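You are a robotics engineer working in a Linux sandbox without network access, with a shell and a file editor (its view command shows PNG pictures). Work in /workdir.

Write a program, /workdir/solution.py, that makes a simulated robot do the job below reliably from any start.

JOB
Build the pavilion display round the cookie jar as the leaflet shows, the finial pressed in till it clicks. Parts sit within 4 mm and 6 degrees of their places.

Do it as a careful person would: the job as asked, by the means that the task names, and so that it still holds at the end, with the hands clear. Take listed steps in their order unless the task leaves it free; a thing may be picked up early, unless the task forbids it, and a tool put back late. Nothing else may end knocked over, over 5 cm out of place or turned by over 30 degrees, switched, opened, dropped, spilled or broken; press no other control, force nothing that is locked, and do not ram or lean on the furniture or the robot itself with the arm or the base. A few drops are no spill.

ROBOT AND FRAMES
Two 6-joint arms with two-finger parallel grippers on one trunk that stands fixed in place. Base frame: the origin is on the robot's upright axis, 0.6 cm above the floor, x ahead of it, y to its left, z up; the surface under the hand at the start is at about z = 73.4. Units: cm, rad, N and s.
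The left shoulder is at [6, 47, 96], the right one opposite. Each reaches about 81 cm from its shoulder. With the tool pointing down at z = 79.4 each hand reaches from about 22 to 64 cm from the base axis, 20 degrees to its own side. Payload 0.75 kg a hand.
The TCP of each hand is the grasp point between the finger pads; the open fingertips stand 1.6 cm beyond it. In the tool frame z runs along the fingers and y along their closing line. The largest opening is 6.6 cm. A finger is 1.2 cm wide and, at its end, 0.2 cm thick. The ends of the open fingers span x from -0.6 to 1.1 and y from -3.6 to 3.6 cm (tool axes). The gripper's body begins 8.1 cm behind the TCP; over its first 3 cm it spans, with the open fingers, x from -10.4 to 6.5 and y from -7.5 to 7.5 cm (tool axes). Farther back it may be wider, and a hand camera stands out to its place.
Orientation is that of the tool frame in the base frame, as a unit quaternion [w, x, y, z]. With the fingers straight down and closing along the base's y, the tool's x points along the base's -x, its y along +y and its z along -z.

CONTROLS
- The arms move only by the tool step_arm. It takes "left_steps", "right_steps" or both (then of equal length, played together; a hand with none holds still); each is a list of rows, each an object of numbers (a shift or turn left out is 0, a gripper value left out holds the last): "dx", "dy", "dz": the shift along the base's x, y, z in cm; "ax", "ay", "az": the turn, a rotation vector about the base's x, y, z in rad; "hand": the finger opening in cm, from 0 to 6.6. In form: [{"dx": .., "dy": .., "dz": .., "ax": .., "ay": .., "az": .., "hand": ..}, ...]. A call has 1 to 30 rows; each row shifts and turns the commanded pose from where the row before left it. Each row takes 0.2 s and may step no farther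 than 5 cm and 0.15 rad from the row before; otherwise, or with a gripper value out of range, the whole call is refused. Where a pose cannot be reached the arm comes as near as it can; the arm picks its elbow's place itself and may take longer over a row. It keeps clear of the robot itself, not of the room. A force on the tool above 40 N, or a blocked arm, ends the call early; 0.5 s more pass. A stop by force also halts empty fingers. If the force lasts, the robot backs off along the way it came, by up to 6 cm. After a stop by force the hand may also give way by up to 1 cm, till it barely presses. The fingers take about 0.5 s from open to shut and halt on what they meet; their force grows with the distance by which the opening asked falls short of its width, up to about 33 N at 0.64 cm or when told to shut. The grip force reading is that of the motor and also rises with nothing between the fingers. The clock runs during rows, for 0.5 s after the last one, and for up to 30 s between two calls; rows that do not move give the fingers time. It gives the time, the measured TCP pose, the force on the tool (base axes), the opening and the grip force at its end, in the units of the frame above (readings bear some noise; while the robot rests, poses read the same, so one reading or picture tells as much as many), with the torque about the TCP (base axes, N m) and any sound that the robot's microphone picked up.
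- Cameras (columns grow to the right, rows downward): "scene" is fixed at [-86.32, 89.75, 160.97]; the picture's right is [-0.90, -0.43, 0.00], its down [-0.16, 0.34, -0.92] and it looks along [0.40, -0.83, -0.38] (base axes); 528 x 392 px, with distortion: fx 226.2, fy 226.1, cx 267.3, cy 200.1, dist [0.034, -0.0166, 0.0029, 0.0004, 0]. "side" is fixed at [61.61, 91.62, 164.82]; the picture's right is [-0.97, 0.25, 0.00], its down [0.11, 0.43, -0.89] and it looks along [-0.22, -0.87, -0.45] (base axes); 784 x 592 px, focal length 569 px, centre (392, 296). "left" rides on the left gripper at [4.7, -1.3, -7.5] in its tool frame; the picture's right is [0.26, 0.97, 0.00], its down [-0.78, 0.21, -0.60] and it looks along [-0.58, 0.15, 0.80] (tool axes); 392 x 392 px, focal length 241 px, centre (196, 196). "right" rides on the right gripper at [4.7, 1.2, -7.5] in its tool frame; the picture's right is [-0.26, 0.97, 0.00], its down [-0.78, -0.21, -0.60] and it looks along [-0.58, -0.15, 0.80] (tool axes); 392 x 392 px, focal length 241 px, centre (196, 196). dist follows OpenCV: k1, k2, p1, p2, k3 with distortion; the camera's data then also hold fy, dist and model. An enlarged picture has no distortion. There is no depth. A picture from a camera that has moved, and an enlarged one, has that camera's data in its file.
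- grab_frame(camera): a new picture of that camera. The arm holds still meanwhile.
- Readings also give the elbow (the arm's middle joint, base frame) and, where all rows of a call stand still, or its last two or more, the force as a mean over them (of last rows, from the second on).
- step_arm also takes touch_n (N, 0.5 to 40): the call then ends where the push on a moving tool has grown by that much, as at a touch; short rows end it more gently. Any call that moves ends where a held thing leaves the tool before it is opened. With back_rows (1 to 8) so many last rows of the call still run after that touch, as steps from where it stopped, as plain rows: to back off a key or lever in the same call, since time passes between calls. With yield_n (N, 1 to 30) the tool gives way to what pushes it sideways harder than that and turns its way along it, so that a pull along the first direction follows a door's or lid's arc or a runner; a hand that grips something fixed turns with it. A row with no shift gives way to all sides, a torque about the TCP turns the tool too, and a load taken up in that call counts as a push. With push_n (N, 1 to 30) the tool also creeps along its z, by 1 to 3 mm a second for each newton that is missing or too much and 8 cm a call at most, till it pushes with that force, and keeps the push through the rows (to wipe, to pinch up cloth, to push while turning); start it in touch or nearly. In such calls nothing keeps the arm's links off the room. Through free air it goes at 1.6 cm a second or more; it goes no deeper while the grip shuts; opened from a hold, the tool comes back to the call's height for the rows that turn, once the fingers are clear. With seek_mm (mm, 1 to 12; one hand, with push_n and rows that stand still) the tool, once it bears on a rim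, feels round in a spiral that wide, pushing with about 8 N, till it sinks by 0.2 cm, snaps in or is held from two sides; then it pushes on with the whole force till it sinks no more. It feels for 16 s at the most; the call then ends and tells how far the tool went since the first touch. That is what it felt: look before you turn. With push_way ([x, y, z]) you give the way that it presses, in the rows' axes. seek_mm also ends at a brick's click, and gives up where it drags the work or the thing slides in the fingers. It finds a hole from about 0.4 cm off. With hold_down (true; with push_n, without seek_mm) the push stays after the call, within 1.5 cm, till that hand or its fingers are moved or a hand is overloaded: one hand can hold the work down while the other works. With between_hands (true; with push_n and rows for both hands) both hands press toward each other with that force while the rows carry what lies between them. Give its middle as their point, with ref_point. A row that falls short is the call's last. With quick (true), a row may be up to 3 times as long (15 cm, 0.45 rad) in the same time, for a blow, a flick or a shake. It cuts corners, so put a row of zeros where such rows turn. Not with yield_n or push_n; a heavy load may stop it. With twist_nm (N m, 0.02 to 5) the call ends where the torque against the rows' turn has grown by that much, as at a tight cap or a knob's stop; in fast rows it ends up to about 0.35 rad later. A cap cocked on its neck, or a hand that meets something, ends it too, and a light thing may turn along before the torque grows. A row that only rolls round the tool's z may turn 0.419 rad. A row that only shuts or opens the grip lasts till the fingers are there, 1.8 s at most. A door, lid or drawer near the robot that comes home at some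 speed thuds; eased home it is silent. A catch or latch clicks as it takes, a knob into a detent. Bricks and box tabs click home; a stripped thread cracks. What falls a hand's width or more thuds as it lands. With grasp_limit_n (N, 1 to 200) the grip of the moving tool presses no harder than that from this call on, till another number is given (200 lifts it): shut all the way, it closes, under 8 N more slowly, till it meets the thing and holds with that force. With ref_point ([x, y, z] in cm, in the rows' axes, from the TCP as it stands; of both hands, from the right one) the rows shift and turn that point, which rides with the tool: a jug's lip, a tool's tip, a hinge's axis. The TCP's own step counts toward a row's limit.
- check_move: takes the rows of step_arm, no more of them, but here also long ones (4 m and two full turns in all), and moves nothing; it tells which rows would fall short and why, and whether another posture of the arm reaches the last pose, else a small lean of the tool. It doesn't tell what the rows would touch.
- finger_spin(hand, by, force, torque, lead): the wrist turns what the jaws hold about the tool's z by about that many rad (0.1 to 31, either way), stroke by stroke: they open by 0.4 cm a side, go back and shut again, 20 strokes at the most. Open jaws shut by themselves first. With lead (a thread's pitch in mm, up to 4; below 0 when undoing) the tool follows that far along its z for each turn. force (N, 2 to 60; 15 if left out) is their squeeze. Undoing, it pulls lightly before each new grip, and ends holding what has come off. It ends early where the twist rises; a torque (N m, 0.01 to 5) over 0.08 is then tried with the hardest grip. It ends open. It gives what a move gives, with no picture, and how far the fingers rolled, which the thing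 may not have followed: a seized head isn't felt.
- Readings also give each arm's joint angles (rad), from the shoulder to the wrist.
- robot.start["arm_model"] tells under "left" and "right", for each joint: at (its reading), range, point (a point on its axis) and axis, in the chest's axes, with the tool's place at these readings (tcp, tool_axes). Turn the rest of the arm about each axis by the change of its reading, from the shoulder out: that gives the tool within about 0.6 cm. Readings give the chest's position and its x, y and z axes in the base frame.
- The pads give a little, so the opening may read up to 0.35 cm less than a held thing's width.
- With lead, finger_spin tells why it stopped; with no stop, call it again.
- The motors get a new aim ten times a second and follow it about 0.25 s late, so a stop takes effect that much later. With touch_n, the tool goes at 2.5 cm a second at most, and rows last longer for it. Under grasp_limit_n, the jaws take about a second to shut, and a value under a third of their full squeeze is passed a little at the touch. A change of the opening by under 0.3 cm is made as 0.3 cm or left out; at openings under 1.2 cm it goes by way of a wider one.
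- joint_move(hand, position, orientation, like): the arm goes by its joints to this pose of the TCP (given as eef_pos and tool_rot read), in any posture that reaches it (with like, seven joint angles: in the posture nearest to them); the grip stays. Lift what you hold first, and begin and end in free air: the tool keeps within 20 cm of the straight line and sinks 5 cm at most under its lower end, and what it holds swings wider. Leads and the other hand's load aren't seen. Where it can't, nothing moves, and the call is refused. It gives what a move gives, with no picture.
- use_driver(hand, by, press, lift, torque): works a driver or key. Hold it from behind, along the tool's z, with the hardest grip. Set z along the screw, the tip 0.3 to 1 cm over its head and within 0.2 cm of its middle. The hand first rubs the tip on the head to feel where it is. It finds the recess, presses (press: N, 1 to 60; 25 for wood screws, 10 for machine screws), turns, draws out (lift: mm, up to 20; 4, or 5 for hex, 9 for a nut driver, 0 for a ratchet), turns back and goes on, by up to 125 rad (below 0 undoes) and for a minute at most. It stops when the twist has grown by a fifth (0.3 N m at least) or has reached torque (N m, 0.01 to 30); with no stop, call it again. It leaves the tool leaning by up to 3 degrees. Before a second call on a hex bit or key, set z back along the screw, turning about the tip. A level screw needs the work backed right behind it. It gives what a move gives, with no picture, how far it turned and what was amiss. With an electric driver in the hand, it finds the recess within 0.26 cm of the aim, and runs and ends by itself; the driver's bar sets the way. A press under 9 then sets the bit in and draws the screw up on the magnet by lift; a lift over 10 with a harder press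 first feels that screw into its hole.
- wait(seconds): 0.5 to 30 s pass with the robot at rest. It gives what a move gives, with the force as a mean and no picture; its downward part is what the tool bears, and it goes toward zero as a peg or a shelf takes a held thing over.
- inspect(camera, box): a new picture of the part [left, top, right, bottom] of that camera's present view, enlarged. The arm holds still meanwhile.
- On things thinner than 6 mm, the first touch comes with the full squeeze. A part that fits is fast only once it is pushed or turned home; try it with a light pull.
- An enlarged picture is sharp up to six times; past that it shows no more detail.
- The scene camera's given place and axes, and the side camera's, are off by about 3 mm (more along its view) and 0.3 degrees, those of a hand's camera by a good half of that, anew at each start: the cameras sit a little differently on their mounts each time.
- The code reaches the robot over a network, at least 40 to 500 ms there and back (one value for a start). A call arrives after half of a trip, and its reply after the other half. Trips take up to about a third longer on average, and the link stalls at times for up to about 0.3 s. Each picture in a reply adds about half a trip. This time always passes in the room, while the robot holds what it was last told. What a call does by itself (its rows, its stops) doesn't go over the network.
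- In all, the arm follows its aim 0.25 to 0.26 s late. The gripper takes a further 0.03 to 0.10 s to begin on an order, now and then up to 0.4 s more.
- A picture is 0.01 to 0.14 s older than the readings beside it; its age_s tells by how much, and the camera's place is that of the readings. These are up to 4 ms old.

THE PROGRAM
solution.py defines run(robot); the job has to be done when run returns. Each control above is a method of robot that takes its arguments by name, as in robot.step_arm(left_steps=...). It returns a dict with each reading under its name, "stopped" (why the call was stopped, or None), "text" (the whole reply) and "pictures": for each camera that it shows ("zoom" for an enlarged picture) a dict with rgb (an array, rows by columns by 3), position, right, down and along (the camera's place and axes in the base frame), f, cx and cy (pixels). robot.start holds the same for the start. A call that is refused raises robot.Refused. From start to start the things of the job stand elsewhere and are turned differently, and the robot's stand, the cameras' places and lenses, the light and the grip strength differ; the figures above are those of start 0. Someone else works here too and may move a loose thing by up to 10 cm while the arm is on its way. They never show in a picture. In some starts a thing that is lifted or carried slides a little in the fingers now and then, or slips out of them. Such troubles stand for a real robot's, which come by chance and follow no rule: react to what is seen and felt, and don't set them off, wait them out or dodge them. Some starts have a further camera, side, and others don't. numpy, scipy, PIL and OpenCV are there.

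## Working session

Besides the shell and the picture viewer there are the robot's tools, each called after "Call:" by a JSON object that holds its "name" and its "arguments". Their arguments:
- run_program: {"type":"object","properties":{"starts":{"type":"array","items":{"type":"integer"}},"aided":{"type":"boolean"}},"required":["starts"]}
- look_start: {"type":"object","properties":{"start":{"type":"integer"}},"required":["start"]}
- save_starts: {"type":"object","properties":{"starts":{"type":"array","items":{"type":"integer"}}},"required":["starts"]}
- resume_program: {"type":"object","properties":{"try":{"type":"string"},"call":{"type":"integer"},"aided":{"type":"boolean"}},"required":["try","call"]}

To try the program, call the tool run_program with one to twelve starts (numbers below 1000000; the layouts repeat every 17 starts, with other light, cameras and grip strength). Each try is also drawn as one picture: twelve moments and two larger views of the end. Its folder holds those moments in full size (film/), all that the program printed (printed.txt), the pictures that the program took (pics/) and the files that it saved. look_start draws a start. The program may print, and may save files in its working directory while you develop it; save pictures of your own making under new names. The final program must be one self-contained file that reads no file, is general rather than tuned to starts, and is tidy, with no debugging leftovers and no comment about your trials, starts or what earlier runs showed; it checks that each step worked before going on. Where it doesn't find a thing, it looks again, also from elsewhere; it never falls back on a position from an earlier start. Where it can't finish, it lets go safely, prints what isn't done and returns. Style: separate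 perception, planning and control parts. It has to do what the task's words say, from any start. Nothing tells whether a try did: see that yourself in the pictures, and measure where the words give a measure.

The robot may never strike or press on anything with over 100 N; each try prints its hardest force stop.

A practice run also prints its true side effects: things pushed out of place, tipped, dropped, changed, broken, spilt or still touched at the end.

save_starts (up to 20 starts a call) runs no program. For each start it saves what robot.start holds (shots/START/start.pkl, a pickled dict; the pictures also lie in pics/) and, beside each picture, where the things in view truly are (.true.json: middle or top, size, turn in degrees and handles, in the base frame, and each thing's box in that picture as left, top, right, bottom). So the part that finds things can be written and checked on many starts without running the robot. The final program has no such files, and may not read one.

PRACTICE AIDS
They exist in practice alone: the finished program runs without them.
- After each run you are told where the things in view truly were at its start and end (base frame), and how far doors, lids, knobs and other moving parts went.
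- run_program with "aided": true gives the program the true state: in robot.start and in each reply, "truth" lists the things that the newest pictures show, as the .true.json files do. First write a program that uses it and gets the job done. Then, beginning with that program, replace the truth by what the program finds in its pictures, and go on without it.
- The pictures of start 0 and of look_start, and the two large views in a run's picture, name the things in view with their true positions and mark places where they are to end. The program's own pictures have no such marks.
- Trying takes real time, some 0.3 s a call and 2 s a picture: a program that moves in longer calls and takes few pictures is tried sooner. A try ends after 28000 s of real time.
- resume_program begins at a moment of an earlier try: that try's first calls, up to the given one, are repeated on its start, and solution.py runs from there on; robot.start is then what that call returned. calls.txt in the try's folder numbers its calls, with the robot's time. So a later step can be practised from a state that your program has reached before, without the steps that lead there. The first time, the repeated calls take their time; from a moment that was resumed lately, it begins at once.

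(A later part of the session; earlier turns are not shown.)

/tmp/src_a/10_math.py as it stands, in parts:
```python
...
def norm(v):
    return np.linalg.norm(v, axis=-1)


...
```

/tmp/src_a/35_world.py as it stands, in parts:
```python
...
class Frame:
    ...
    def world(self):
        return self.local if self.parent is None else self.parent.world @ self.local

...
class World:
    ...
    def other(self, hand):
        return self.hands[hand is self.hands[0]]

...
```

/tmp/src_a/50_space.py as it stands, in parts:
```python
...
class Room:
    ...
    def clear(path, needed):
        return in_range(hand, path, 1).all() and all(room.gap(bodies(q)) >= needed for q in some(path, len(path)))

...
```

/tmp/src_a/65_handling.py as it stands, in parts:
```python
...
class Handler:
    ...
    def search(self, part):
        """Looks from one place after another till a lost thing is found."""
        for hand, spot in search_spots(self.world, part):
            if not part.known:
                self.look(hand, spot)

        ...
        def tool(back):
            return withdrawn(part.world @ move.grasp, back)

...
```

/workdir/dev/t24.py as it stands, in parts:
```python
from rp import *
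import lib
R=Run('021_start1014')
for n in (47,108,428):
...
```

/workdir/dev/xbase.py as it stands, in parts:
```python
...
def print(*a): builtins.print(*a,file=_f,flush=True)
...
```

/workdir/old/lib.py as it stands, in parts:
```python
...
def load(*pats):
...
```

```bash
cd /workdir; ls runs/022_start1025/pics | sed -n '200,212p'; cat runs/022_start1025/pics/$(ls runs/022_start1025/pics | grep zoom.json | head -1); ls runs/022_start1025 | grep -v jpg; cat dev/log.py; ls runs | sed 's/_.*//' | uniq -c
```

```text
1204_zoom.png
1208_right.json
1208_right.png
1209_zoom.json
1209_zoom.png
120_left.json
120_left.png
121_zoom.json
121_zoom.png
1225_right.json
1225_right.png
1226_zoom.json
1226_zoom.png
{"position": [34.16, -34.75, 117.95], "right": [0.2549, 0.9574, 0.1362], "down": [0.8492, -0.2889, 0.4421], "along": [0.4627, 0.003, -0.8865], "f": 482.0, "cx": 50.0, "cy": 392.0, "age_s": 0.021}calls.txt
film
film.png
out.txt
pics
printed.txt
snaps.pkz
solution.py
steps.txt
import pickle,time,traceback,os,zlib,base64
np.set_printoptions(precision=2,suppress=True,linewidth=200)
class D:
    n=0;t=0;cap=5500;out=None;truth=[];fits=[];pics={};snaps={};stop=None;B=None;verbose=False;setbacks=0;maxset=8;t0=time.time();state=None;recs=[]
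def L(*a): print(f'[{D.n}]',*a,file=D.out,flush=True)
class Halt(BaseException): pass
def nm(p): return 'table' if not isinstance(p,Part) else p.kind.name.replace('post holder','holder').replace('cookie ','').split()[0][:6]+(str(D.B.world.of_kind(p.kind).index(p)) if len(D.B.world.of_kind(p.kind))>1 else '')
def snap():
    w=D.B.world;fr=list(w.rows);H=D.B.handler
    return dict(cov=w.cov.copy(),frames=[{k:(('F',fr.index(v)) if isinstance(v,Frame) else v) for k,v in f.__dict__.items() if k!='kind'} for f in fr],
      arms=[{k:v for k,v in a.__dict__.items() if k not in('robot','world','hand')} for a in H.arms.values()],gains=[H.vision.gains.get(h) for h in w.hands],brink=w.brink)
def restore(B,s):
    w=B.world;fr=list(w.rows);w.cov=s['cov'].copy();w.brink=s.get("brink",np.zeros((1,3)));B.handler.vision.mounted=set(w.hands)
    for f,d in zip(fr,s['frames']): f.__dict__.update({k:(fr[v[1]] if isinstance(v,tuple) and len(v)==2 and isinstance(v[0],str) else v) for k,v in d.items()})
    for a,d in zip(B.handler.arms.values(),s['arms']): a.__dict__.update(d)
    for h,g in zip(w.hands,s['gains']):
        if g is not None: B.handler.vision.gains[h]=g;B.handler.vision.samples[h]=[0]*9
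class Tap:
    def __init__(s,r): s.r=r;s.start=r.start;s.Refused=r.Refused
    def __getattr__(s,k):
        def f(**kw):
            D.n+=1
            if time.time()-D.t0>D.cap: raise Halt
            try: r=getattr(s.r,k)(**kw)
            except s.Refused as e: L('REFUSED',k,e);raise
            D.t=r.get('time_s',D.t)
            if k in('grab_frame','inspect'): D.truth=r.get('truth') or [];D.data=list(r['pictures'].values())[0]
            ex=[l for l in r['text'].splitlines() if any(x in l.lower() for x in('sound','reach','stop','click','thud','heard'))]
            if ex or r['stopped']: L('!!',k,r['stopped'],ex)
            return r
        return f
def flush_pics():
    for n,(pic,fits) in D.pics.items():
        s=2 if pic.size[0]<500 else 1
        im=cv2.resize(pic.rgb.clip(0,255).astype(np.uint8)[...,::-1],None,fx=s,fy=s,interpolation=cv2.INTER_CUBIC)
        for f in fits:
            if f.sought>=f.FEWEST:
                for p,k in zip(f.scan.pixels,f.hits): cv2.circle(im,tuple(np.rint(((p+.5)*s-.5)*8).astype(int).tolist()),12,(0,255,0) if k>.5 else (255,0,255),-1,cv2.LINE_AA,3)
        cv2.imwrite(f'f{n:04d}.jpg',cv2.resize(im,(640,640),interpolation=cv2.INTER_AREA),[1,80])
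    D.pics={}
def wrap(c,name,before=None,after=None):
    o=getattr(c,name)
    def f(s,*a,**k):
        b=before(s,*a,**k) if before else None
        r=o(s,*a,**k)
        if after: after(s,r,b,*a,**k)
        return r
    setattr(c,name,f)
def _pic(s,r,b,data,hand,gain):
    if np.ndim(gain):
        if len(D.pics)>8: keep=dict(list(D.pics.items())[-3:]);flush_pics();D.pics=keep
        s.n=D.n;s.truth=D.truth;D.pics[D.n]=(s,[]);D.snaps[D.n]=dict(snap(),hand=hand.name,cam={k:data[k] for k in('f','cx','cy')},truth=D.truth)
wrap(Picture,'__init__',after=_pic)
wrap(Fit,'__init__',after=lambda s,*a:D.fits.append(s))
def tru(p,pic):
    c=[t for t in pic.truth if t['name'].replace('pavilion ','')==p.kind.name]
    if not c: return ''
    t=min(c,key=lambda t:norm(t['centre']-p.middle));e=p.middle-t['centre']
    return f"({e[0]:.1f},{e[1]:.1f},{e[2]:.1f})"
def _tr(s,r,b,p,pic):
    F=[f for f in D.fits if f.sought>=Fit.FEWEST]
    if F:
        f=max(F,key=lambda f:f.support);D.pics.get(pic.n,(0,[]))[1].append(f);d=twist_to(b,inverse(pic.hand.camera.world)@p.world)
        D.recs.append(f"{'' if D.last==pic.n else f'#{pic.n}{pic.hand.name[0]} '}{nm(p)}{'=' if r else '?' if r is None else '!'}{f.support*100:.0f}{'w'*(len(F)>1)}"+(f"/{norm(d[:3]):.2f}{tru(p,pic)}" if r and (norm(d[:3])>.15 or p.parent in[h.tool for h in s.world.hands]) else ''));D.last=pic.n
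D.last=0
wrap(Vision,'track',lambda s,p,pic:(D.fits.clear(),inverse(pic.hand.camera.world)@p.world)[1],_tr)
def _sp(s,r,b,p,pic):
    F=[f for f in D.fits if f.sought>=Fit.FEWEST]
    if F:
        f=max([f for f in F if f.scan.picture is F[-1].scan.picture],key=lambda f:f.merit);D.pics.get(f.scan.picture.n,(0,[]))[1].append(f)
        D.recs.append(f"#{pic.n}{'SPOT' if r else 'nospot'}:{nm(p)}{f.support*100:.0f}/{f.sought}"+(tru(p,pic) if r else ''))
wrap(Vision,'spot',lambda *a:D.fits.clear(),_sp)
def _fl(*a,**k):
    if D.recs: L('  see',' '.join(D.recs));D.recs=[];D.last=0
for _n in('review','watch'): wrap(Vision,_n,after=_fl)
def lean(T): return angle_between(T[:3,2],-UP)
def _mv(tag):
    def f(s,m,*a):
        D.snaps[D.n]={**D.snaps.get(D.n,{}),'resume':snap()}
        L(tag,nm(m.part),m.hand.name,f'cost {m.cost:.1f} lean {lean(m.part.world@m.grasp):.2f}>{lean(m.base.world@m.place@m.grasp):.2f} open {m.opening:.1f} at',m.part.middle,'to',nm(m.base),m.place[:3,3],f't={D.t:.0f} real={time.time()-D.t0:.0f} cpu={time.process_time():.0f}')
        if tag=='PICK' and D.stop and D.stop(m): raise Halt
    return f
wrap(Handler,'take',_mv('PICK'),lambda s,r,b,m:L('  held',m.hand.opening));wrap(Handler,'seat',_mv('SET'));wrap(Handler,'lay_down',_mv('LAY'));wrap(Handler,'abandon',_mv('ABANDON'))
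wrap(Arm,'anchor',lambda s:L('  anchor',s.hand.name,np.degrees(s.command-s.hand.readings)))
wrap(Handler,'insert',after=lambda s,r,b,m,w,a:r or L('  RETRY',nm(m.part)))
wrap(World,'lose',lambda s,p:(_fl(),L('  LOSE',nm(p))))
wrap(Handler,'measure',after=lambda s,r,b,m,w:L('  misfit',*misfit(s.world,m),'inhand',twist_to(pose(),m.part.local@m.grasp)))
def _lg(s,r,b,m,w):
    _fl();L('  DONE',twist_to(m.place,m.part.local))
wrap(Handler,'let_go',lambda s,m,w:L('  letgo',*misfit(s.world,m)),_lg)
wrap(Handler,'draw',lambda s,k:L('DRAW',nm(k.part),k.hand.name,k.part.middle,k.shift,f'lean {lean(k.part.world@k.tools[0]):.2f}'))
wrap(Handler,'search',lambda s,p,*a:L('SEARCH',nm(p),p.hint))
wrap(Handler,'survey',after=lambda s,*a:L('SURVEYED',f'{s.world.level:.2f}',[np.degrees(h.offsets).round(1) for h in s.world.hands],'lost',[nm(p) for p in s.world.parts if not p.known]))
wrap(Arm,'glide',lambda s,*a,**k:D.n,lambda s,r,b,T,*a,**k:L('    glide',f'{r:.2f}',D.n-b,(s.hand.tool.world-T)[:3,3],s.force))
wrap(Arm,'settle',lambda s,*a:D.n,lambda s,r,b,T,P,*a:D.n>b and L('    settle',r,D.n-b,(apply(s.hand.tool.world,P)-apply(T,P))[0]))
wrap(Arm,'press',lambda s,d:setattr(D,'press',(s,s.hand.tool.world,[])),lambda s,r,b,d:(L('  press',r,s.hand.opening,*D.press[2]),setattr(D,'press',None)))
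D.press=None
def _rp(s,*a):
    if D.press:
        e=(D.press[1]-s.hand.tool.world)[:3,3];D.press[2].append(f"{e[2]:.2f}/{norm(e[:2]):.1f}:{s.force[2]:.0f}");_st(s,0,0,D.press[1])
wrap(Arm,'_ramp',after=_rp);wrap(Handler,'press_home',_mv('PRESS'))
def _st(s,r,b,T):
    e=twist_to(T,s.hand.tool.world);print(f'[{D.n}]',s.hand.name[0],T[:3,3],e[:3],np.degrees(e[3:]),np.degrees(s.command-s.hand.readings),s.force,f'{np.degrees(s.droop):.3f}',file=D.steps)
wrap(Arm,'step_to',after=_st)
def _sb(s,*a):
    Exception.__init__(s,*a);_fl();L('SETBACK',*a);D.setbacks+=1
    if D.setbacks>D.maxset: raise Halt
Setback.__init__=_sb
wrap(Builder,'__init__',after=lambda s,*a:(setattr(D,'B',s),D.state and restore(s,D.state)))
_run=run
def run(robot):
    D.out=open('out.txt','w');D.steps=open('steps.txt','w');D.t0=time.time();tap=Tap(robot)
    if D.state: tap.start={**D.start,**{k:v for k,v in robot.start.items() if k!='pictures'}};Builder.take_stock=lambda s:True
    try: _run(tap)
    except Halt: L('HALT')
    except Exception: L(traceback.format_exc());print('crash')
    L('BELIEF',[(nm(p),p.middle.round(2).tolist()) for p in D.B.world.parts])
    _fl();flush_pics();L(f'END t={D.t:.0f} real={time.time()-D.t0:.0f} cpu={time.process_time():.0f}');D.out.close();D.steps.close()
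    for s in D.snaps.values():
        if 'cov' in s: s['cov']=s['cov'].astype(np.float32)
    st={k:v for k,v in tap.start.items() if k!='pictures'};st['pictures']={h:{**tap.start['pictures'][h],'rgb':tap.start['pictures'][h]['rgb']*0} for h in('left','right')}
    open('snaps.pkz','wb').write(zlib.compress(pickle.dumps(dict(start=st,snaps=D.snaps)),1))
      1 002
      1 003
      3 004
      1 005
      3 006
      2 007
      2 008
      1 009
      6 010
      2 011
     10 012
      6 016
     12 017
     12 018
      1 019
     12 020
     12 021
     12 022
```

```bash
cd /workdir; cat src/35_world* src/40_vision*
```

```text
# =============================================================================
# Perception: one Kalman filter over the arms' errors and the places of all things
# =============================================================================


class Frame:
    """An estimated pose, which may ride on another frame."""

    def __init__(self, local=np.eye(4), parent=None):
        self.local, self.parent = local, parent

    @property
    def world(self):
        return self.local if self.parent is None else self.parent.world @ self.local

    def chain(self):
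        return [self] + (self.parent.chain() if self.parent else [])

    def twists(self, point):
        """The twist about a point that each of the frame's six states makes, one to a column."""
        axes = self.parent.world[:3, :3] if self.parent else np.eye(3)
        twists = block_diag(axes, axes)
        twists[:3, 3:] = np.cross(axes.T, point - self.world[:3, 3]).T
        return twists

    def nudge(self, change):
        self.local = twisted(self.local, change)


class Hand(Frame):
    """The end of an arm. Its states are the offsets of the joints from their readings.

    The tool frame takes up the small error that changes with posture and load.
    """

    def __init__(self, name, shoulder, mount):
        super().__init__()
        self.name, self.shoulder = name, shoulder
        self.readings, self.offsets, self.opening = np.zeros(6), np.zeros(6), WIDEST
        self.tool = Frame(parent=self)
        self.camera = Frame(mount, self.tool)

    @property
    def joints(self):
        return self.readings + self.offsets

    def twists(self, point):
        return joint_twists(self.shoulder, self.joints, point)

    def nudge(self, change):
        self.offsets = self.offsets + change
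        self.local = forward(self.shoulder, self.joints)

    def posture(self, tool):
        return backward(self.shoulder, tool @ inverse(self.tool.local))

    def bodies(self):
        """The arm's pieces as (shape, pose), its camera first."""
        return arm_bodies(self.shoulder, self.joints, self.opening)[:4] + finger_bodies(self.tool.world, self.opening)


class Part(Frame):
    """A thing on the table, in a seat of another thing, or in a hand.

    With no parent it is lost; its hint is then where it was last seen or glimpsed, if anywhere.
    """

    def __init__(self, kind):
        super().__init__()
        self.kind, self.seat, self.hint = kind, None, None

    @property
    def known(self):
        return not isinstance(self.chain()[-1], Part)

    @property
    def middle(self):
        return apply(self.world, self.kind.middle)

    @property
    def skin(self):
        return apply(self.world, self.kind.skin)


class World:
    """What is believed about the hands and the things, with the covariance of all of it."""

    JOINT_OFFSETS = spread(0.015, 0.04)
    POSTURE_ERROR = spread(0.12, 0.0035)
    READING_ERROR = spread(0.02, 0.0006)
    MOUNT_ERROR = spread(0.2, 0.004)
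    SHAPE_ERROR = spread(0.015, 0.0015)
    ON_TABLE = spread(0.015, 0.0015)
    IN_SEAT = spread((0.05, 0.05, 0.02), (0.004, 0.004, 0.01))

    def __init__(self, hands, table_height):
        self.hands, self.table = hands, Frame(pose(table_height * UP))
        self.parts, self.brink = [Part(kind) for kind in KIT], None
        priors = {self.table: spread((0, 0, 1.5), 0), **{part: self.IN_SEAT for part in self.parts}}
        for hand in hands:
            priors.update({hand: self.JOINT_OFFSETS, hand.tool: self.POSTURE_ERROR, hand.camera: self.MOUNT_ERROR})
        self.rows = {frame: slice(6 * k, 6 * k + 6) for k, frame in enumerate(priors)}
        self.cov = block_diag(*priors.values())
        self.plinth, self.holder = self.of_kind(PLINTH)[0], self.of_kind(HOLDER)[0]
        for post, seat in zip(self.of_kind(POST), HOLDER_SEATS):
            post.parent, post.local, post.seat = self.holder, seat, seat

    @property
    def level(self):
        return self.table.local[2, 3]

    def of_kind(self, kind):
        return [part for part in self.parts if part.kind is kind]

    def riders(self, frame):
        return [part for part in self.parts if part.parent is frame]

    def held_by(self, hand):
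        return next(iter(self.riders(hand.tool)), None)

    def other(self, hand):
        return self.hands[hand is self.hands[0]]

    def empty_seats(self, kind):
        """The seats, each (base, pose in it), that are free for a kind of part."""
        seats = [(self.plinth, seat) for seat in STEPS.get(kind, ())]
        seats += [(self.holder, seat) for seat in HOLDER_SEATS if kind is POST]
        return [(base, seat) for base, seat in seats if base.known and not any(
            part.kind is kind and norm((seat - part.local)[:3, 3]) < 1 for part in self.riders(base))]

    def shape_of(self, part):
        """The shape of a part with all that rides on it."""
        riders = [(rider.kind, rider.local) for rider in self.riders(part)]
        return Group([(part.kind, pose())] + riders) if riders else part.kind

    def things(self, skip=()):
        """All that is known to stand round the arms, as (shape, pose)."""
        deck = DECK, pose(np.mean([hand.shoulder for hand in self.hands], 0))
        return [(part.kind, part.world) for part in self.parts if part.known and part not in skip] + [deck]

    def move(self, hand, readings):
        """Takes in new joint readings; the posture's error is partly a new one."""
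        kept, rows = np.exp(-norm(readings - hand.readings) / 1.2), self.rows[hand.tool]
        hand.readings = readings
        hand.nudge(np.zeros(6))
        hand.tool.local = twisted(pose(), kept * twist_to(pose(), hand.tool.local))
        self.cov[rows] *= kept
        self.cov[:, rows] *= kept
        self.cov[rows, rows] += (1 - kept ** 2) * self.POSTURE_ERROR

    def loosen(self, frame, cov):
        self.cov[self.rows[frame], self.rows[frame]] += cov

    def put(self, part, parent, T, cov):
        """Starts a part's estimate afresh, riding on a parent."""
        part.parent, part.local, part.seat = parent, inverse(parent.world) @ T, None
        self.cov[self.rows[part]] = self.cov[:, self.rows[part]] = 0
        self.loosen(part, cov)

    def put_on_table(self, part, T, shift, turn):
        self.put(part, self.table, T, self.ON_TABLE + spread((shift, shift, 0), (0, 0, turn)))

    def lose(self, part):
        part.hint, part.local, part.parent = part.middle, part.world, None

    def jacobian(self, frame, base, point, axes=np.eye(3)):
        """The twist of a frame against a base, about a point and in these axes, for each state."""
        J = np.zeros((6, len(self.cov)))
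        for sign, end in ((1, frame), (-1, base)):
            for link in end.chain():
                J[:, self.rows[link]] += sign * link.twists(point)
        return block_diag(axes.T, axes.T) @ J

    def seen_from(self, frame, camera):
        """A frame's pose in a camera's frame, with its Jacobian and its covariance."""
        J = self.jacobian(frame, camera, frame.world[:3, 3], camera.world[:3, :3])
        return inverse(camera.world) @ frame.world, J, J @ self.cov @ J.T

    def learn(self, frame, camera, fit):
        """Takes in a fit of a frame's shape in a camera's picture. Its size there tells its distance only roughly."""
        depth = np.r_[0.05 * fit.pose[:3, 3] / fit.shape.radius, 0, 0, 0]
        temper = inverse(np.eye(6) + fit.information @ (self.SHAPE_ERROR + np.outer(depth, depth)))
        information, pull = temper @ fit.information, temper @ fit.pull
        change = np.zeros(len(self.cov))
        for _ in range(4):
            T, J, cov = self.seen_from(frame, camera)
            gain = self.cov @ J.T @ inverse(np.eye(6) + information @ cov)
            step = gain @ (pull - information @ (twist_to(fit.pose, T) - J @ change)) - change
            change += step
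            for link, rows in self.rows.items():
                link.nudge(step[rows])
            if norm(J @ step) < 0.2:
                break
        self.cov -= gain @ information @ (J @ self.cov)
        self.cov = (self.cov + self.cov.T) / 2


# =============================================================================
# Perception: finding and following the things with the hands' cameras
# =============================================================================

TABLE_HEIGHT = 74.0


def tool_pose(reply, name):
    return pose(reply[name + "_eef_pos"], Rotation.from_quat(np.roll(reply[name + "_tool_rot"], -1)).as_matrix())


def camera_pose(data):
    u, _, v = np.linalg.svd(np.c_[data["right"], data["down"], data["along"]])
    return pose(data["position"], u @ v)


def new_world(start):
    hands = [Hand(name, np.add(start["arm_model"][name]["point"][1], start["chest position"]).round(1),
                  inverse(tool_pose(start, name)) @ camera_pose(start["pictures"][name]))
             for name in ("left", "right")]
    return World(hands, TABLE_HEIGHT)


def some(rows, count):
    return rows[np.random.default_rng(0).permutation(len(rows))[:count]]


def share_shown(picture, shape, T, others):
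    points = apply(T, some(shape.skin, 150))
    points = points[picture.contains(picture.project(points), 5)]
    return (~hidden_by(others, points - 0.6 * unit(points), EYE, 0.05)).sum() / 150


def brink(world, pictures):
    """Points at the table's level that are neither amid the known things nor shown to be bare table."""
    points = grid(np.arange(10, 84, 2), np.arange(-84, 58, 2), [world.level])
    votes = np.zeros(len(points))
    for picture in pictures:
        hand = picture.hand
        camera = forward(hand.shoulder, picture.readings + hand.offsets) @ hand.camera.local
        pixels = picture.project(apply(inverse(camera), points))
        bodies = world.things() + finger_bodies(camera @ inverse(hand.camera.local), WIDEST)
        shown = picture.contains(pixels, 2) & ~hidden_by(bodies, points, camera[:3, 3], 0.15)
        votes += shown * (likeness(picture.sample(pixels[None], 1)[0], "table") - 0.6)
    feet = np.vstack([part.skin for part in world.riders(world.table)])
    edges = ConvexHull(feet[feet[:, 2] < world.level + 1, :2]).equations
    return points[(votes <= 0) & (points[:, :2] @ edges[:, :2].T + edges[:, 2] > 1).any(1)]


class Spotter:
    """Guesses from colours where a thing lies on the table, outside the known bodies."""

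    CELL, UNSEEN, FARTHEST = 4, 0.45, 62

    def __init__(self, picture, kind, shape, level, bodies):
        self.picture, self.kind, self.shape, self.level = picture, kind, shape, level
        self.camera = picture.hand.camera.world
        columns, rows = picture.size // self.CELL
        cells = (grid(range(rows), range(columns))[:, ::-1] + 0.5) * self.CELL
        covered = hidden_by(bodies, 200 * picture.rays(cells), EYE, 0.1).reshape(rows, columns)
        covered = cv2.resize(covered.astype(np.uint8), tuple(picture.size), interpolation=cv2.INTER_NEAREST)
        rgb = cv2.GaussianBlur(picture.rgb, (0, 0), 0.8)
        self.maps = {material: np.pad(np.where(covered, self.UNSEEN, cv2.blur(likeness(rgb, material), (3, 3))),
                                      1, constant_values=self.UNSEEN)
                     for material in set(shape.materials) - {""}}

    def guesses(self):
        """Lists of poses, each list about one spot, the likeliest first."""
        spots = []
        for _, T in sorted((guess for rest in self.kind.rests for guess in self._lying_as(rest)), key=lambda g: -g[0]):
            middle = apply(T, self.shape.middle)
            if not any(norm(middle - spot) < 0.5 * self.shape.radius for spot, _ in spots):
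                spots.append((middle, []))
            min(spots, key=lambda spot: norm(middle - spot[0]))[1].extend(self._lookalikes(T))
        return [poses for _, poses in spots[:3]]

    def _lookalikes(self, T):
        """A pose, also turned end for end about the shape's top, if that is off its middle, and about its middle."""
        corners, middle, poses = apply(T, self.shape.corners), apply(T, self.shape.middle), [T]
        top = corners[corners[:, 2] > corners[:, 2].max() - 0.2].mean(0)
        for pivot in [top, middle] if norm((top - middle)[:2]) > 1 else [middle]:
            poses += [pose(pivot, rot_z(np.pi)) @ shifted(each, -pivot) for each in poses]
        return poses

    def _lying_as(self, rest):
        """Yields the best few scores and poses for one way of lying."""
        shape, rng = self.shape, np.random.default_rng(0)
        shown = ~shape.hides(shape.skin, apply(inverse(rest), 300 * UP), -0.02) & (shape.materials != "")
        shown = some(np.flatnonzero(shown), 80)
        points, materials = apply(rest, shape.skin[shown]), shape.materials[shown]
        colour = max(sorted(set(materials)), key=list(materials).count)
        anchor = points[materials == colour].mean(0)
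        points = 0.95 * (points - anchor)
        seeds = some(np.argwhere(self.maps[colour] > 0.6)[:, ::-1] - 1, 2000)
        rays = self.picture.rays(seeds) @ self.camera[:3, :3].T
        rays *= (self.level + anchor[2] - self.camera[2, 3]) / np.minimum(rays[:, 2:], -1e-3)
        places = self.camera[:3, 3] + rays[norm(rays) < self.FARTHEST + shape.radius / 2][:300]
        tries = np.c_[np.repeat(places, 36, 0), np.tile(around(36), len(places))]
        if self.kind is LEAFLET:
            tries = tries[np.sin(heading(tries - self.camera[:, 3]) - tries[:, 3]) > 0.88]
        scores = self._score(tries, points, materials)
        for _ in range(3):
            if scores.max(initial=0) < 0.5:
                return
            best = tries[np.argmax(scores)]
            for reach in (0.12, 0.06, 0.03, 0.02):
                near = best + reach * rng.standard_normal((200, 4)) * (shape.radius, shape.radius, 0, 1)
                worth = self._score(near, points, materials)
                best = near[np.argsort(-worth)[:8]].mean(0)
            scores[norm((tries - best)[:, :2]) < 0.6 * shape.radius] = 0
            if worth.max() > 0.53:
                yield worth.max(), pose(best[:3], rot_z(best[3])) @ shifted(rest, -anchor)

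    def _score(self, tries, points, materials):
        spots = points @ rot_z(-tries[:, 3]) + tries[:, None, :3]
        pixels = self.picture.project(apply(inverse(self.camera), spots))
        u, v = np.moveaxis(np.clip(np.rint(pixels) + 1, 0, self.picture.size + 1).astype(int), -1, 0)
        return sum(self.maps[m][v[:, materials == m], u[:, materials == m]].sum(1) for m in set(materials)) / len(points)


class Vision:
    """Takes pictures, and brings the world up to date with them."""

    SEARCH = spread(0.04, 0.004)
    NUDGED = spread((0.8, 0.8, 0), (0, 0, 0.1))
    SLID = spread((0.6, 0.06, 0.6), (0.012, 0.12, 0.012))
    UNSETTLED = spread(0.2, 0.03)

    def __init__(self, robot, world):
        self.robot, self.world = robot, world
        self.samples = {hand: [] for hand in world.hands}
        self.gains, self.mounted = {}, set()

    def shoot(self, hand):
        data = self.robot.grab_frame(camera=hand.name)["pictures"][hand.name]
        if len(self.samples[hand]) < 6:
            self.samples[hand].append(data["rgb"][::4, ::4].reshape(-1, 3))
            self.gains[hand] = balance(np.vstack(self.samples[hand]))
        self.world.loosen(hand.tool, World.READING_ERROR)
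        return Picture(data, hand, self.gains[hand])

    def zoom(self, hand, points, border):
        """An enlarged picture of these points and a border round them, or a plain one if they fill the view."""
        whole = Picture(self.robot.start["pictures"][hand.name], hand, 1)
        pixels = np.clip(whole.project(apply(inverse(hand.camera.world), points)), 0, whole.size)
        border *= whole.f / norm(points.mean(0) - hand.camera.world[:3, 3])
        side = max(np.ptp(pixels, axis=0).max() + 2 * border, whole.size[0] / 5)
        if side > 0.8 * whole.size.min():
            return self.shoot(hand)
        corner = np.clip((pixels.min(0) + pixels.max(0) - side) / 2, 0, whole.size - side).astype(int)
        reply = self.robot.inspect(camera=hand.name, box=np.r_[corner, corner + int(side)].tolist())
        self.world.loosen(hand.tool, World.READING_ERROR)
        return Picture(reply["pictures"]["zoom"], hand, self.gains[hand])

    def bodies(self, picture, skip=()):
        """The known things and the arms, in the frame of a picture's camera."""
        world, back = self.world, inverse(picture.hand.camera.world)
        bodies = world.things(skip) + picture.hand.bodies()[4:] + world.other(picture.hand).bodies()
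        return [(shape, back @ T) for shape, T in bodies]

    def find_fingers(self, picture):
        """Learns from the fingers' outline how the camera sits on its mount."""
        hand = picture.hand
        start, _, cov = self.world.seen_from(hand.tool, hand.camera)
        fingers = Shape(finger(-1, hand.opening) + finger(1, hand.opening), spacing=5)
        fit = Fit(picture, fingers, start, cov + self.SEARCH, [])
        if fit.support > 0.75:
            self.world.learn(hand.tool, hand.camera, fit)
            self.mounted.add(hand)

    def track(self, part, picture):
        """Fits a part near where it is believed to be: True if there, False if gone, None if unclear."""
        world, camera = self.world, picture.hand.camera
        start, J, cov = world.seen_from(part, camera)
        shape, others = world.shape_of(part), self.bodies(picture, [part, *world.riders(part)])
        shown = share_shown(picture, shape, start, others)
        if not shown:
            return None
        fit = Fit(picture, shape, start, 2 * cov + self.SEARCH, others)
        if fit.sought >= 20 and not isinstance(part.parent, Part):
            own, slack = J[:, world.rows[part]], self.NUDGED if part.parent is world.table else self.SLID
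            wider = Fit(picture, shape, start, cov + self.SEARCH + own @ slack @ own.T, others)
            if wider.support > 0.8 and wider.sought > 0.7 * fit.sought and wider.strength > 1.2 * fit.strength:
                world.loosen(part, slack)
                fit = wider
        if part.kind in TOLD_BY_HOLES and part.parent is world.table and fit.holes < -3:
            return False
        if fit.support >= 0.6:
            world.learn(part, camera, fit)
            return True
        return False if fit.support < 0.45 and fit.sought >= 20 and shown > 0.6 else None

    def watch(self, load, base, pictures):
        """Follows a held part, if any, and a base with all in its seats, if any; gives those that were seen."""
        things = []
        if base:
            self.world.loosen(base, self.NUDGED / 100)
            things += [base, *(part for part in self.world.riders(base) if part.seat is not None)]
        if load:
            self.world.loosen(load, self.SLID / 16)
            things.append(load)
        return {thing for picture in pictures for thing in things if self.track(thing, picture)}

    def spot(self, part, picture):
        """Looks for a lost part in the seats near its hint, then on the table; tells whether it was found."""
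        world, shape, others = self.world, self.world.shape_of(part), self.bodies(picture)
        for base, seat in world.empty_seats(part.kind):
            if part.hint is not None and norm(apply(base.world @ seat, shape.middle) - part.hint) < 8:
                world.put(part, base, base.world @ seat, self.UNSETTLED)
                start, _, cov = world.seen_from(part, picture.hand.camera)
                fit = Fit(picture, shape, start, cov + self.SEARCH, others)
                if fit.support > 0.85 and fit.sought > 30:
                    world.learn(part, picture.hand.camera, fit)
                    return True
        for guesses in Spotter(picture, part.kind, shape, world.level, others).guesses():
            if shape.radius > 3 and self._best_fit(part, guesses, picture, others).support < 0.55:
                continue
            closeup = self.zoom(picture.hand, np.vstack([apply(T, shape.corners) for T in guesses]), 2)
            fit = self._best_fit(part, guesses, closeup, others)
            if fit.support > 0.72:
                if self._beyond_doubt(part.kind, fit, share_shown(closeup, shape, fit.pose, others)):
                    world.learn(part, picture.hand.camera, fit)
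                    return True
                world.lose(part)
        part.parent = None
        return False

    @staticmethod
    def _beyond_doubt(kind, fit, shown):
        """Whether a good fit takes in enough of a thing to tell how it lies."""
        if kind in TOLD_BY_HOLES:
            return fit.holes > 2 and fit.support > 0.8 and shown > 0.45
        if kind is JAR:
            return fit.support > 0.88 and shown > 0.85
        return shown > {LEAFLET: 0.3, FINIAL: 0.6}.get(kind, 0.85)

    def _best_fit(self, part, guesses, picture, others):
        """Puts a part at the guess that fits best, and gives that fit."""
        world, shape, fits = self.world, self.world.shape_of(part), []
        for T in guesses:
            world.put_on_table(part, T, 10, 0.1)
            start, _, cov = world.seen_from(part, picture.hand.camera)
            ray = unit(start[:3, 3])
            sideways = block_diag(np.eye(3) - np.outer(ray, ray), np.zeros((3, 3))) / (0.2 + 0.05 * shape.radius) ** 2
            fits.append(Fit(picture, shape, start, inverse(inverse(cov) + sideways) + self.SEARCH, others))
        fit, T = max(zip(fits, guesses), key=lambda pair: pair[0].merit)
        world.put_on_table(part, T, 10, 1)
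        return fit

    def review(self, picture):
        """Checks every thing that the picture should show, and looks for lost ones; gives those that it shows."""
        if picture.hand not in self.mounted:
            self.find_fingers(picture)
        seen = set()
        for part in self.world.parts:
            there = self.track(part, picture) if part.known else None
            if there:
                seen.add(part)
            elif there is False and part.parent is self.world.table:
                self.world.lose(part)
        for part in self.world.parts:
            if part.parent is None and self.spot(part, picture):
                seen.add(part)
        return seen
```

```bash
cd /workdir/dev; cat > t30.py <<'E'
import glob,re,json,numpy as np,collections,os
rows=[]
for d in sorted(glob.glob('../runs/0[12][0-9]_start*')):
    if int(d.split('/')[-1][:3])<17: continue
    L=open(d+'/out.txt').read().split('\n')
    cur=None
    for l in L:
        m=re.match(r'\[(\d+)\]\s+(\w+)\s*(.*)',l)
        if not m: continue
        n,w,r=int(m[1]),m[2],m[3]
        if w=='SET':
            cur=dict(run=d.split('/')[-1],kind=re.sub(r'\d','',r.split()[0]),hand=r.split()[1],re=0,n=None,ok=False,lean=float(re.search(r'>([\d.]+)',r)[1]));rows.append(cur)
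        elif cur is None: continue
        elif w=='misfit' and cur['n'] is None: cur['n']=n
        elif w=='RETRY': cur['re']+=1
        elif w=='letgo': cur['ok']=True;cur=None
for c in rows:
    c['cos']=None
    if c['n'] is None: continue
    d='../runs/'+c['run']+'/pics/'
    a=glob.glob(d+f"{c['n']-1:03d}_*.json");b=glob.glob(d+f"{c['n']:03d}_*.json")
    a=[x for x in a if 'true' not in x];b=[x for x in b if 'true' not in x]
    if not a or not b: continue
    A=json.load(open(a[0]));B=json.load(open(b[0]))
    s=1 if c['hand']=='left' else -1
    M=np.array([[.26*s,.97,0],[-.78,.21*s,-.6],[-.58,.15*s,.8]])
    R=np.c_[A['right'],A['down'],A['along']]@M
    tcp=A['position']-R@[4.7,-1.3*s,-7.5]
    v=tcp-B['position'];c['dist']=np.linalg.norm(v);c['el']=-np.arcsin(v[2]/c['dist']);v[2]=0;v/=np.linalg.norm(v)
    c['cos']=abs(v@R[:,1])
for k in('jar','post','long','short','wide','steep','finial'):
    print(k,end=': ')
    for lo,hi in((0,.25),(.25,.5),(.5,.75),(.75,.92),(.92,1.01)):
        s=[c for c in rows if c['kind']==k and c['cos'] is not None and lo<=c['cos']<hi]
        print(f"[{lo}] {len(s)} fail1={sum(c['re']>0 for c in s)} fail3={sum(c['re']>2 for c in s)}",end=' | ')
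    print()
for c in rows:
    if c['re']>1 and c['cos'] is not None: print(c['run'],c['n'],c['kind'],c['hand'],c['re'],c['ok'],f"lean {c['lean']} cos {c['cos']:.2f} d {c['dist']:.0f} el {c['el']:.2f}")
E
python t30.py
```

```text
jar: [0] 1 fail1=0 fail3=0 | [0.25] 0 fail1=0 fail3=0 | [0.5] 0 fail1=0 fail3=0 | [0.75] 0 fail1=0 fail3=0 | [0.92] 0 fail1=0 fail3=0 | 
post: [0] 0 fail1=0 fail3=0 | [0.25] 0 fail1=0 fail3=0 | [0.5] 5 fail1=1 fail3=0 | [0.75] 3 fail1=0 fail3=0 | [0.92] 2 fail1=0 fail3=0 | 
long: [0] 3 fail1=2 fail3=1 | [0.25] 2 fail1=0 fail3=0 | [0.5] 3 fail1=0 fail3=0 | [0.75] 4 fail1=0 fail3=0 | [0.92] 2 fail1=1 fail3=1 | 
short: [0] 2 fail1=0 fail3=0 | [0.25] 1 fail1=0 fail3=0 | [0.5] 2 fail1=0 fail3=0 | [0.75] 5 fail1=0 fail3=0 | [0.92] 1 fail1=0 fail3=0 | 
wide: [0] 1 fail1=0 fail3=0 | [0.25] 1 fail1=0 fail3=0 | [0.5] 0 fail1=0 fail3=0 | [0.75] 0 fail1=0 fail3=0 | [0.92] 0 fail1=0 fail3=0 | 
steep: [0] 0 fail1=0 fail3=0 | [0.25] 0 fail1=0 fail3=0 | [0.5] 1 fail1=0 fail3=0 | [0.75] 0 fail1=0 fail3=0 | [0.92] 0 fail1=0 fail3=0 | 
finial: [0] 2 fail1=2 fail3=1 | [0.25] 1 fail1=0 fail3=0 | [0.5] 1 fail1=1 fail3=1 | [0.75] 1 fail1=0 fail3=0 | [0.92] 1 fail1=0 fail3=0 | 
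017_start0 925 finial right 4 False lean 0.97 cos 0.51 d 44 el 0.13
017_start5 587 long left 5 False lean 1.57 cos 0.01 d 26 el 0.27
018_start170007 437 long left 6 False lean 1.57 cos 0.95 d 28 el 0.09
018_start170013 1017 finial right 6 False lean 1.42 cos 0.13 d 29 el 0.21
022_start1025 1096 long right 2 True lean 0.6 cos 0.21 d 27 el 0.15
```

```bash
cd /workdir/dev; cat lib.py | head -40; cat rp.py | head -40; ls ../runs/022_start1025/pics | sed 's/_.*//' | sort -n | uniq | tr '\n' ' ' | cut -c1-900; cat ../runs/022_start1025/pics/576_*.json
```

```text
import pickle,glob,sys,time,json,os
os.environ.setdefault('OMP_NUM_THREADS','1');os.environ.setdefault('OPENBLAS_NUM_THREADS','1')
for _f in sorted(glob.glob(os.environ.get('SRC','/workdir/src')+'/*.py')): exec(compile(open(_f).read(),_f,'exec'))
np.set_printoptions(precision=3,suppress=True,linewidth=200)
def camT(e):
    R=np.c_[e['right'],e['down'],e['along']];u,_,v=np.linalg.svd(R);return pose(e['position'],u@v)
def gain_of(es): return balance(np.concatenate([e['rgb'][::4,::4].reshape(-1,3) for e in es]))
def kind_of(t): return [k for k in KIT if t['name'].replace('pavilion ','')==k.name][0]
def true_pose(t):
    n=t['name'];c=np.array(t['centre']);R=rot_z(np.radians(t['yaw']));z=t['foot_top_z'][0]
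    z=(z+c[2]-t['size'][2]/2+t['foot_top_z'][1]-t['size'][2])/3 if n!='finial' else z
    T=pose([c[0],c[1],z],R)
    if 'plinth' in n: T=T@pose([0,1.2,0])
    if n=='post': T=T@pose([0,0,1.6])
    if 'beam' in n: T=T@pose([0,0,.8])
    if n=='finial': T=pose(c,R@rot_y(-np.radians(t['tilt'])))@pose([0,0,-1.2])
    return T
def draw(pic,fits,s=2):
    im=cv2.resize(pic.rgb.clip(0,255).astype(np.uint8)[...,::-1],None,fx=s,fy=s,interpolation=cv2.INTER_CUBIC)
    for f in fits:
        if f.sought>=f.FEWEST:
            for p,k in zip(f.scan.pixels,f.hits):
                cv2.circle(im,tuple(np.rint(((p+.5)*s-.5)*8).astype(int).tolist()),8,(0,255,0) if k>.5 else (255,0,255),-1,cv2.LINE_AA,3)
    return im
def tile(ims,c,out):
    h=max(i.shape[0] for i in ims);w=max(i.shape[1] for i in ims)
    ims=[cv2.copyMakeBorder(i,0,h-i.shape[0],0,w-i.shape[1],0) for i in ims]
    while len(ims)%c: ims.append(ims[0]*0)
    cv2.imwrite(out,np.vstack([np.hstack(ims[i:i+c]) for i in range(0,len(ims),c)]))
def q2R(q): return Rotation.from_quat([q[1],q[2],q[3],q[0]]).as_matrix()
def toolT(r,h): return pose(r[h+'_eef_pos'],q2R(r[h+'_tool_rot']))
MOUNT={'left':pose([4.636,-1.243,-7.461],rot([-0.5436,-0.4188,1.2645])),'right':pose([4.70,1.29,-7.563],rot([-0.448,-0.5823,1.7603]))}
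def things(s):
    seen={}
    for f in glob.glob(f'/workdir/shots/{s}/pics/*.true.json'):
        for t in json.load(open(f))['things']: seen[(t['name'],tuple(t['centre']))]=t
    return sorted(seen.values(),key=lambda t:t['name'])
from lib import *
import zlib,copy
KIT_NEW=KIT;KIT_OLD=KIT[:5]+(JAR,)+KIT[5:-2]+KIT[-1:]
class Run:
    def __init__(s,name):
        s.dir=f'/workdir/runs/{name}';d=pickle.loads(zlib.decompress(open(s.dir+'/snaps.pkz','rb').read()));s.start,s.snaps=d['start'],d['snaps']
        fs=sorted([f for f in glob.glob(s.dir+'/pics/*.png') if not os.path.basename(f).startswith('000')],key=lambda f:int(os.path.basename(f).split('_')[0]))
        ns=sorted(n for n,v in s.snaps.items() if 'hand' in v);s.files=dict(zip(ns,fs[len(fs)-len(ns):]))
    def world(s,n,resume=False):
        import lib
        lib.KIT=KIT_OLD if s.dir.split('/')[-1]<'019' else KIT_NEW
        w=new_world(s.start);lib.KIT=KIT_NEW;sn=s.snaps[n];sn=sn['resume'] if resume or 'cov' not in sn else sn;fr=list(w.rows);w.cov=sn['cov'].astype(float);w.cov+=1e-7*np.eye(len(w.cov))
        for f,d in zip(fr,sn['frames']): f.__dict__.update({k:(fr[v[1]] if isinstance(v,tuple) and len(v)==2 and isinstance(v[0],str) else v) for k,v in d.items()})
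        return w
    def pic(s,n,w=None):
        w=w or s.world(n);sn=s.snaps[n];i=int(sn['hand']=='right')
        return w,Picture(dict(sn['cam'],rgb=cv2.imread(s.files[n])[...,::-1]),w.hands[i],sn['gains'][i])
000 010 011 012 013 015 016 017 020 021 022 024 027 029 032 033 034 035 036 039 040 041 045 046 047 050 053 055 058 062 063 066 070 082 086 089 090 093 094 099 100 112 113 117 120 121 126 129 138 142 157 160 163 180 184 185 186 191 192 195 196 211 212 217 220 237 243 246 247 250 251 265 266 269 270 275 276 285 286 289 290 293 294 303 304 308 309 312 313 320 321 335 336 340 344 361 368 374 375 378 379 388 389 392 393 395 396 402 403 406 407 410 411 415 416 420 421 424 425 430 431 434 435 437 438 445 446 449 450 452 453 460 461 464 469 474 475 479 480 484 485 499 500 504 509 525 530 535 536 539 540 544 545 558 559 564 567 574 576 586 590 594 601 605 607 608 611 612 623 624 628 629 631 632 639 640 644 645 647 648 654 655 659 660 662 663 670 671 675 676 678 679 686 687 691 692 695 696 704 705 709 714 716 717 720 721 727 728 732 733 735 736 744 745 749 750 753 754 761 762 766 767 769 770 778 
{"position": [45.47, 11.55, 85.6], "right": [0.9953, -0.0788, -0.0568], "down": [-0.0169, -0.7164, 0.6975], "along": [-0.0956, -0.6932, -0.7144], "f": 241.0, "cx": 196.0, "cy": 196.0, "age_s": 0.026}
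```

```bash
cd /workdir/dev; python - <<'E'
s=open('t30.py').read()
a=s.index("    d='../runs/'+c['run']");b=s.index("for k in('jar'")
s="from rp import *\nRR={}\n"+s[:a]+'''    if c['run'] not in RR: RR.clear();RR[c['run']]=Run(c['run'])
    R=RR[c['run']]
    if c['n'] not in R.snaps: continue
    w=R.world(c['n']);h=w.hands[c['hand']=='right'];T=h.tool.world
    v=T[:3,3]-w.other(h).camera.world[:3,3];c['dist']=np.linalg.norm(v);c['el']=-np.arcsin(v[2]/c['dist']);v[2]=0;v/=np.linalg.norm(v)
    c['cos']=abs(v@T[:3,1])
'''+s[b:]
open('t30.py','w').write(s)
E
python t30.py
```

```text
jar: [0] 0 fail1=0 fail3=0 | [0.25] 7 fail1=0 fail3=0 | [0.5] 37 fail1=0 fail3=0 | [0.75] 13 fail1=0 fail3=0 | [0.92] 0 fail1=0 fail3=0 | 
post: [0] 22 fail1=2 fail3=1 | [0.25] 30 fail1=5 fail3=0 | [0.5] 95 fail1=10 fail3=1 | [0.75] 48 fail1=1 fail3=0 | [0.92] 35 fail1=0 fail3=0 | 
long: [0] 50 fail1=16 fail3=13 | [0.25] 4 fail1=0 fail3=0 | [0.5] 3 fail1=0 fail3=0 | [0.75] 10 fail1=1 fail3=1 | [0.92] 59 fail1=0 fail3=0 | 
short: [0] 59 fail1=2 fail3=0 | [0.25] 16 fail1=0 fail3=0 | [0.5] 1 fail1=0 fail3=0 | [0.75] 18 fail1=1 fail3=0 | [0.92] 15 fail1=0 fail3=0 | 
wide: [0] 5 fail1=0 fail3=0 | [0.25] 7 fail1=2 fail3=0 | [0.5] 17 fail1=0 fail3=0 | [0.75] 3 fail1=0 fail3=0 | [0.92] 22 fail1=0 fail3=0 | 
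steep: [0] 4 fail1=0 fail3=0 | [0.25] 10 fail1=0 fail3=0 | [0.5] 11 fail1=0 fail3=0 | [0.75] 3 fail1=0 fail3=0 | [0.92] 26 fail1=0 fail3=0 | 
finial: [0] 8 fail1=4 fail3=3 | [0.25] 6 fail1=4 fail3=1 | [0.5] 29 fail1=4 fail3=2 | [0.75] 15 fail1=2 fail3=0 | [0.92] 6 fail1=1 fail3=0 | 
017_start0 696 finial right 5 False lean 0.97 cos 0.69 d 34 el 0.02
017_start0 794 finial right 5 False lean 0.97 cos 0.50 d 43 el 0.07
017_start0 925 finial right 4 False lean 0.97 cos 0.69 d 34 el 0.02
017_start11 717 finial right 2 True lean 0.97 cos 0.96 d 27 el 0.13
017_start12 502 long left 5 False lean 0.75 cos 0.85 d 27 el -0.06
017_start3 767 finial right 2 False lean 1.12 cos 0.29 d 28 el 0.12
017_start5 476 long left 5 False lean 1.57 cos 0.01 d 27 el 0.15
017_start5 587 long left 5 False lean 1.57 cos 0.00 d 25 el 0.15
017_start5 723 long left 5 False lean 1.57 cos 0.01 d 27 el 0.13
017_start5 829 long left 5 False lean 1.57 cos 0.01 d 28 el 0.13
017_start5 964 long left 5 False lean 1.57 cos 0.01 d 28 el 0.12
017_start5 1066 long left 5 False lean 1.57 cos 0.01 d 28 el 0.14
017_start5 1190 long left 5 False lean 1.57 cos 0.01 d 27 el 0.12
017_start8 855 finial right 2 True lean 1.27 cos 0.37 d 28 el 0.15
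018_start170007 437 long left 6 False lean 1.57 cos 0.01 d 28 el 0.04
018_start170007 578 long left 6 False lean 1.57 cos 0.02 d 28 el 0.05
018_start170013 831 finial right 6 False lean 1.42 cos 0.10 d 29 el 0.16
018_start170013 1017 finial right 6 False lean 1.42 cos 0.11 d 28 el 0.15
018_start170015 737 finial right 3 True lean 0.67 cos 0.07 d 27 el 0.13
022_start1025 215 post left 3 True lean 0.6 cos 0.74 d 26 el -0.03
022_start1025 337 post right 6 False lean 0.75 cos 0.21 d 42 el 0.12
022_start1025 562 long right 6 False lean 0.45 cos 0.21 d 26 el 0.06
022_start1025 668 long right 6 False lean 0.45 cos 0.20 d 26 el 0.06
022_start1025 812 long right 6 False lean 0.45 cos 0.20 d 26 el 0.06
022_start1025 934 long right 6 False lean 0.45 cos 0.21 d 26 el 0.05
022_start1025 1096 long right 2 True lean 0.6 cos 0.20 d 27 el 0.06
022_start1030 571 short right 2 True lean 0.3 cos 0.23 d 27 el 0.10
```

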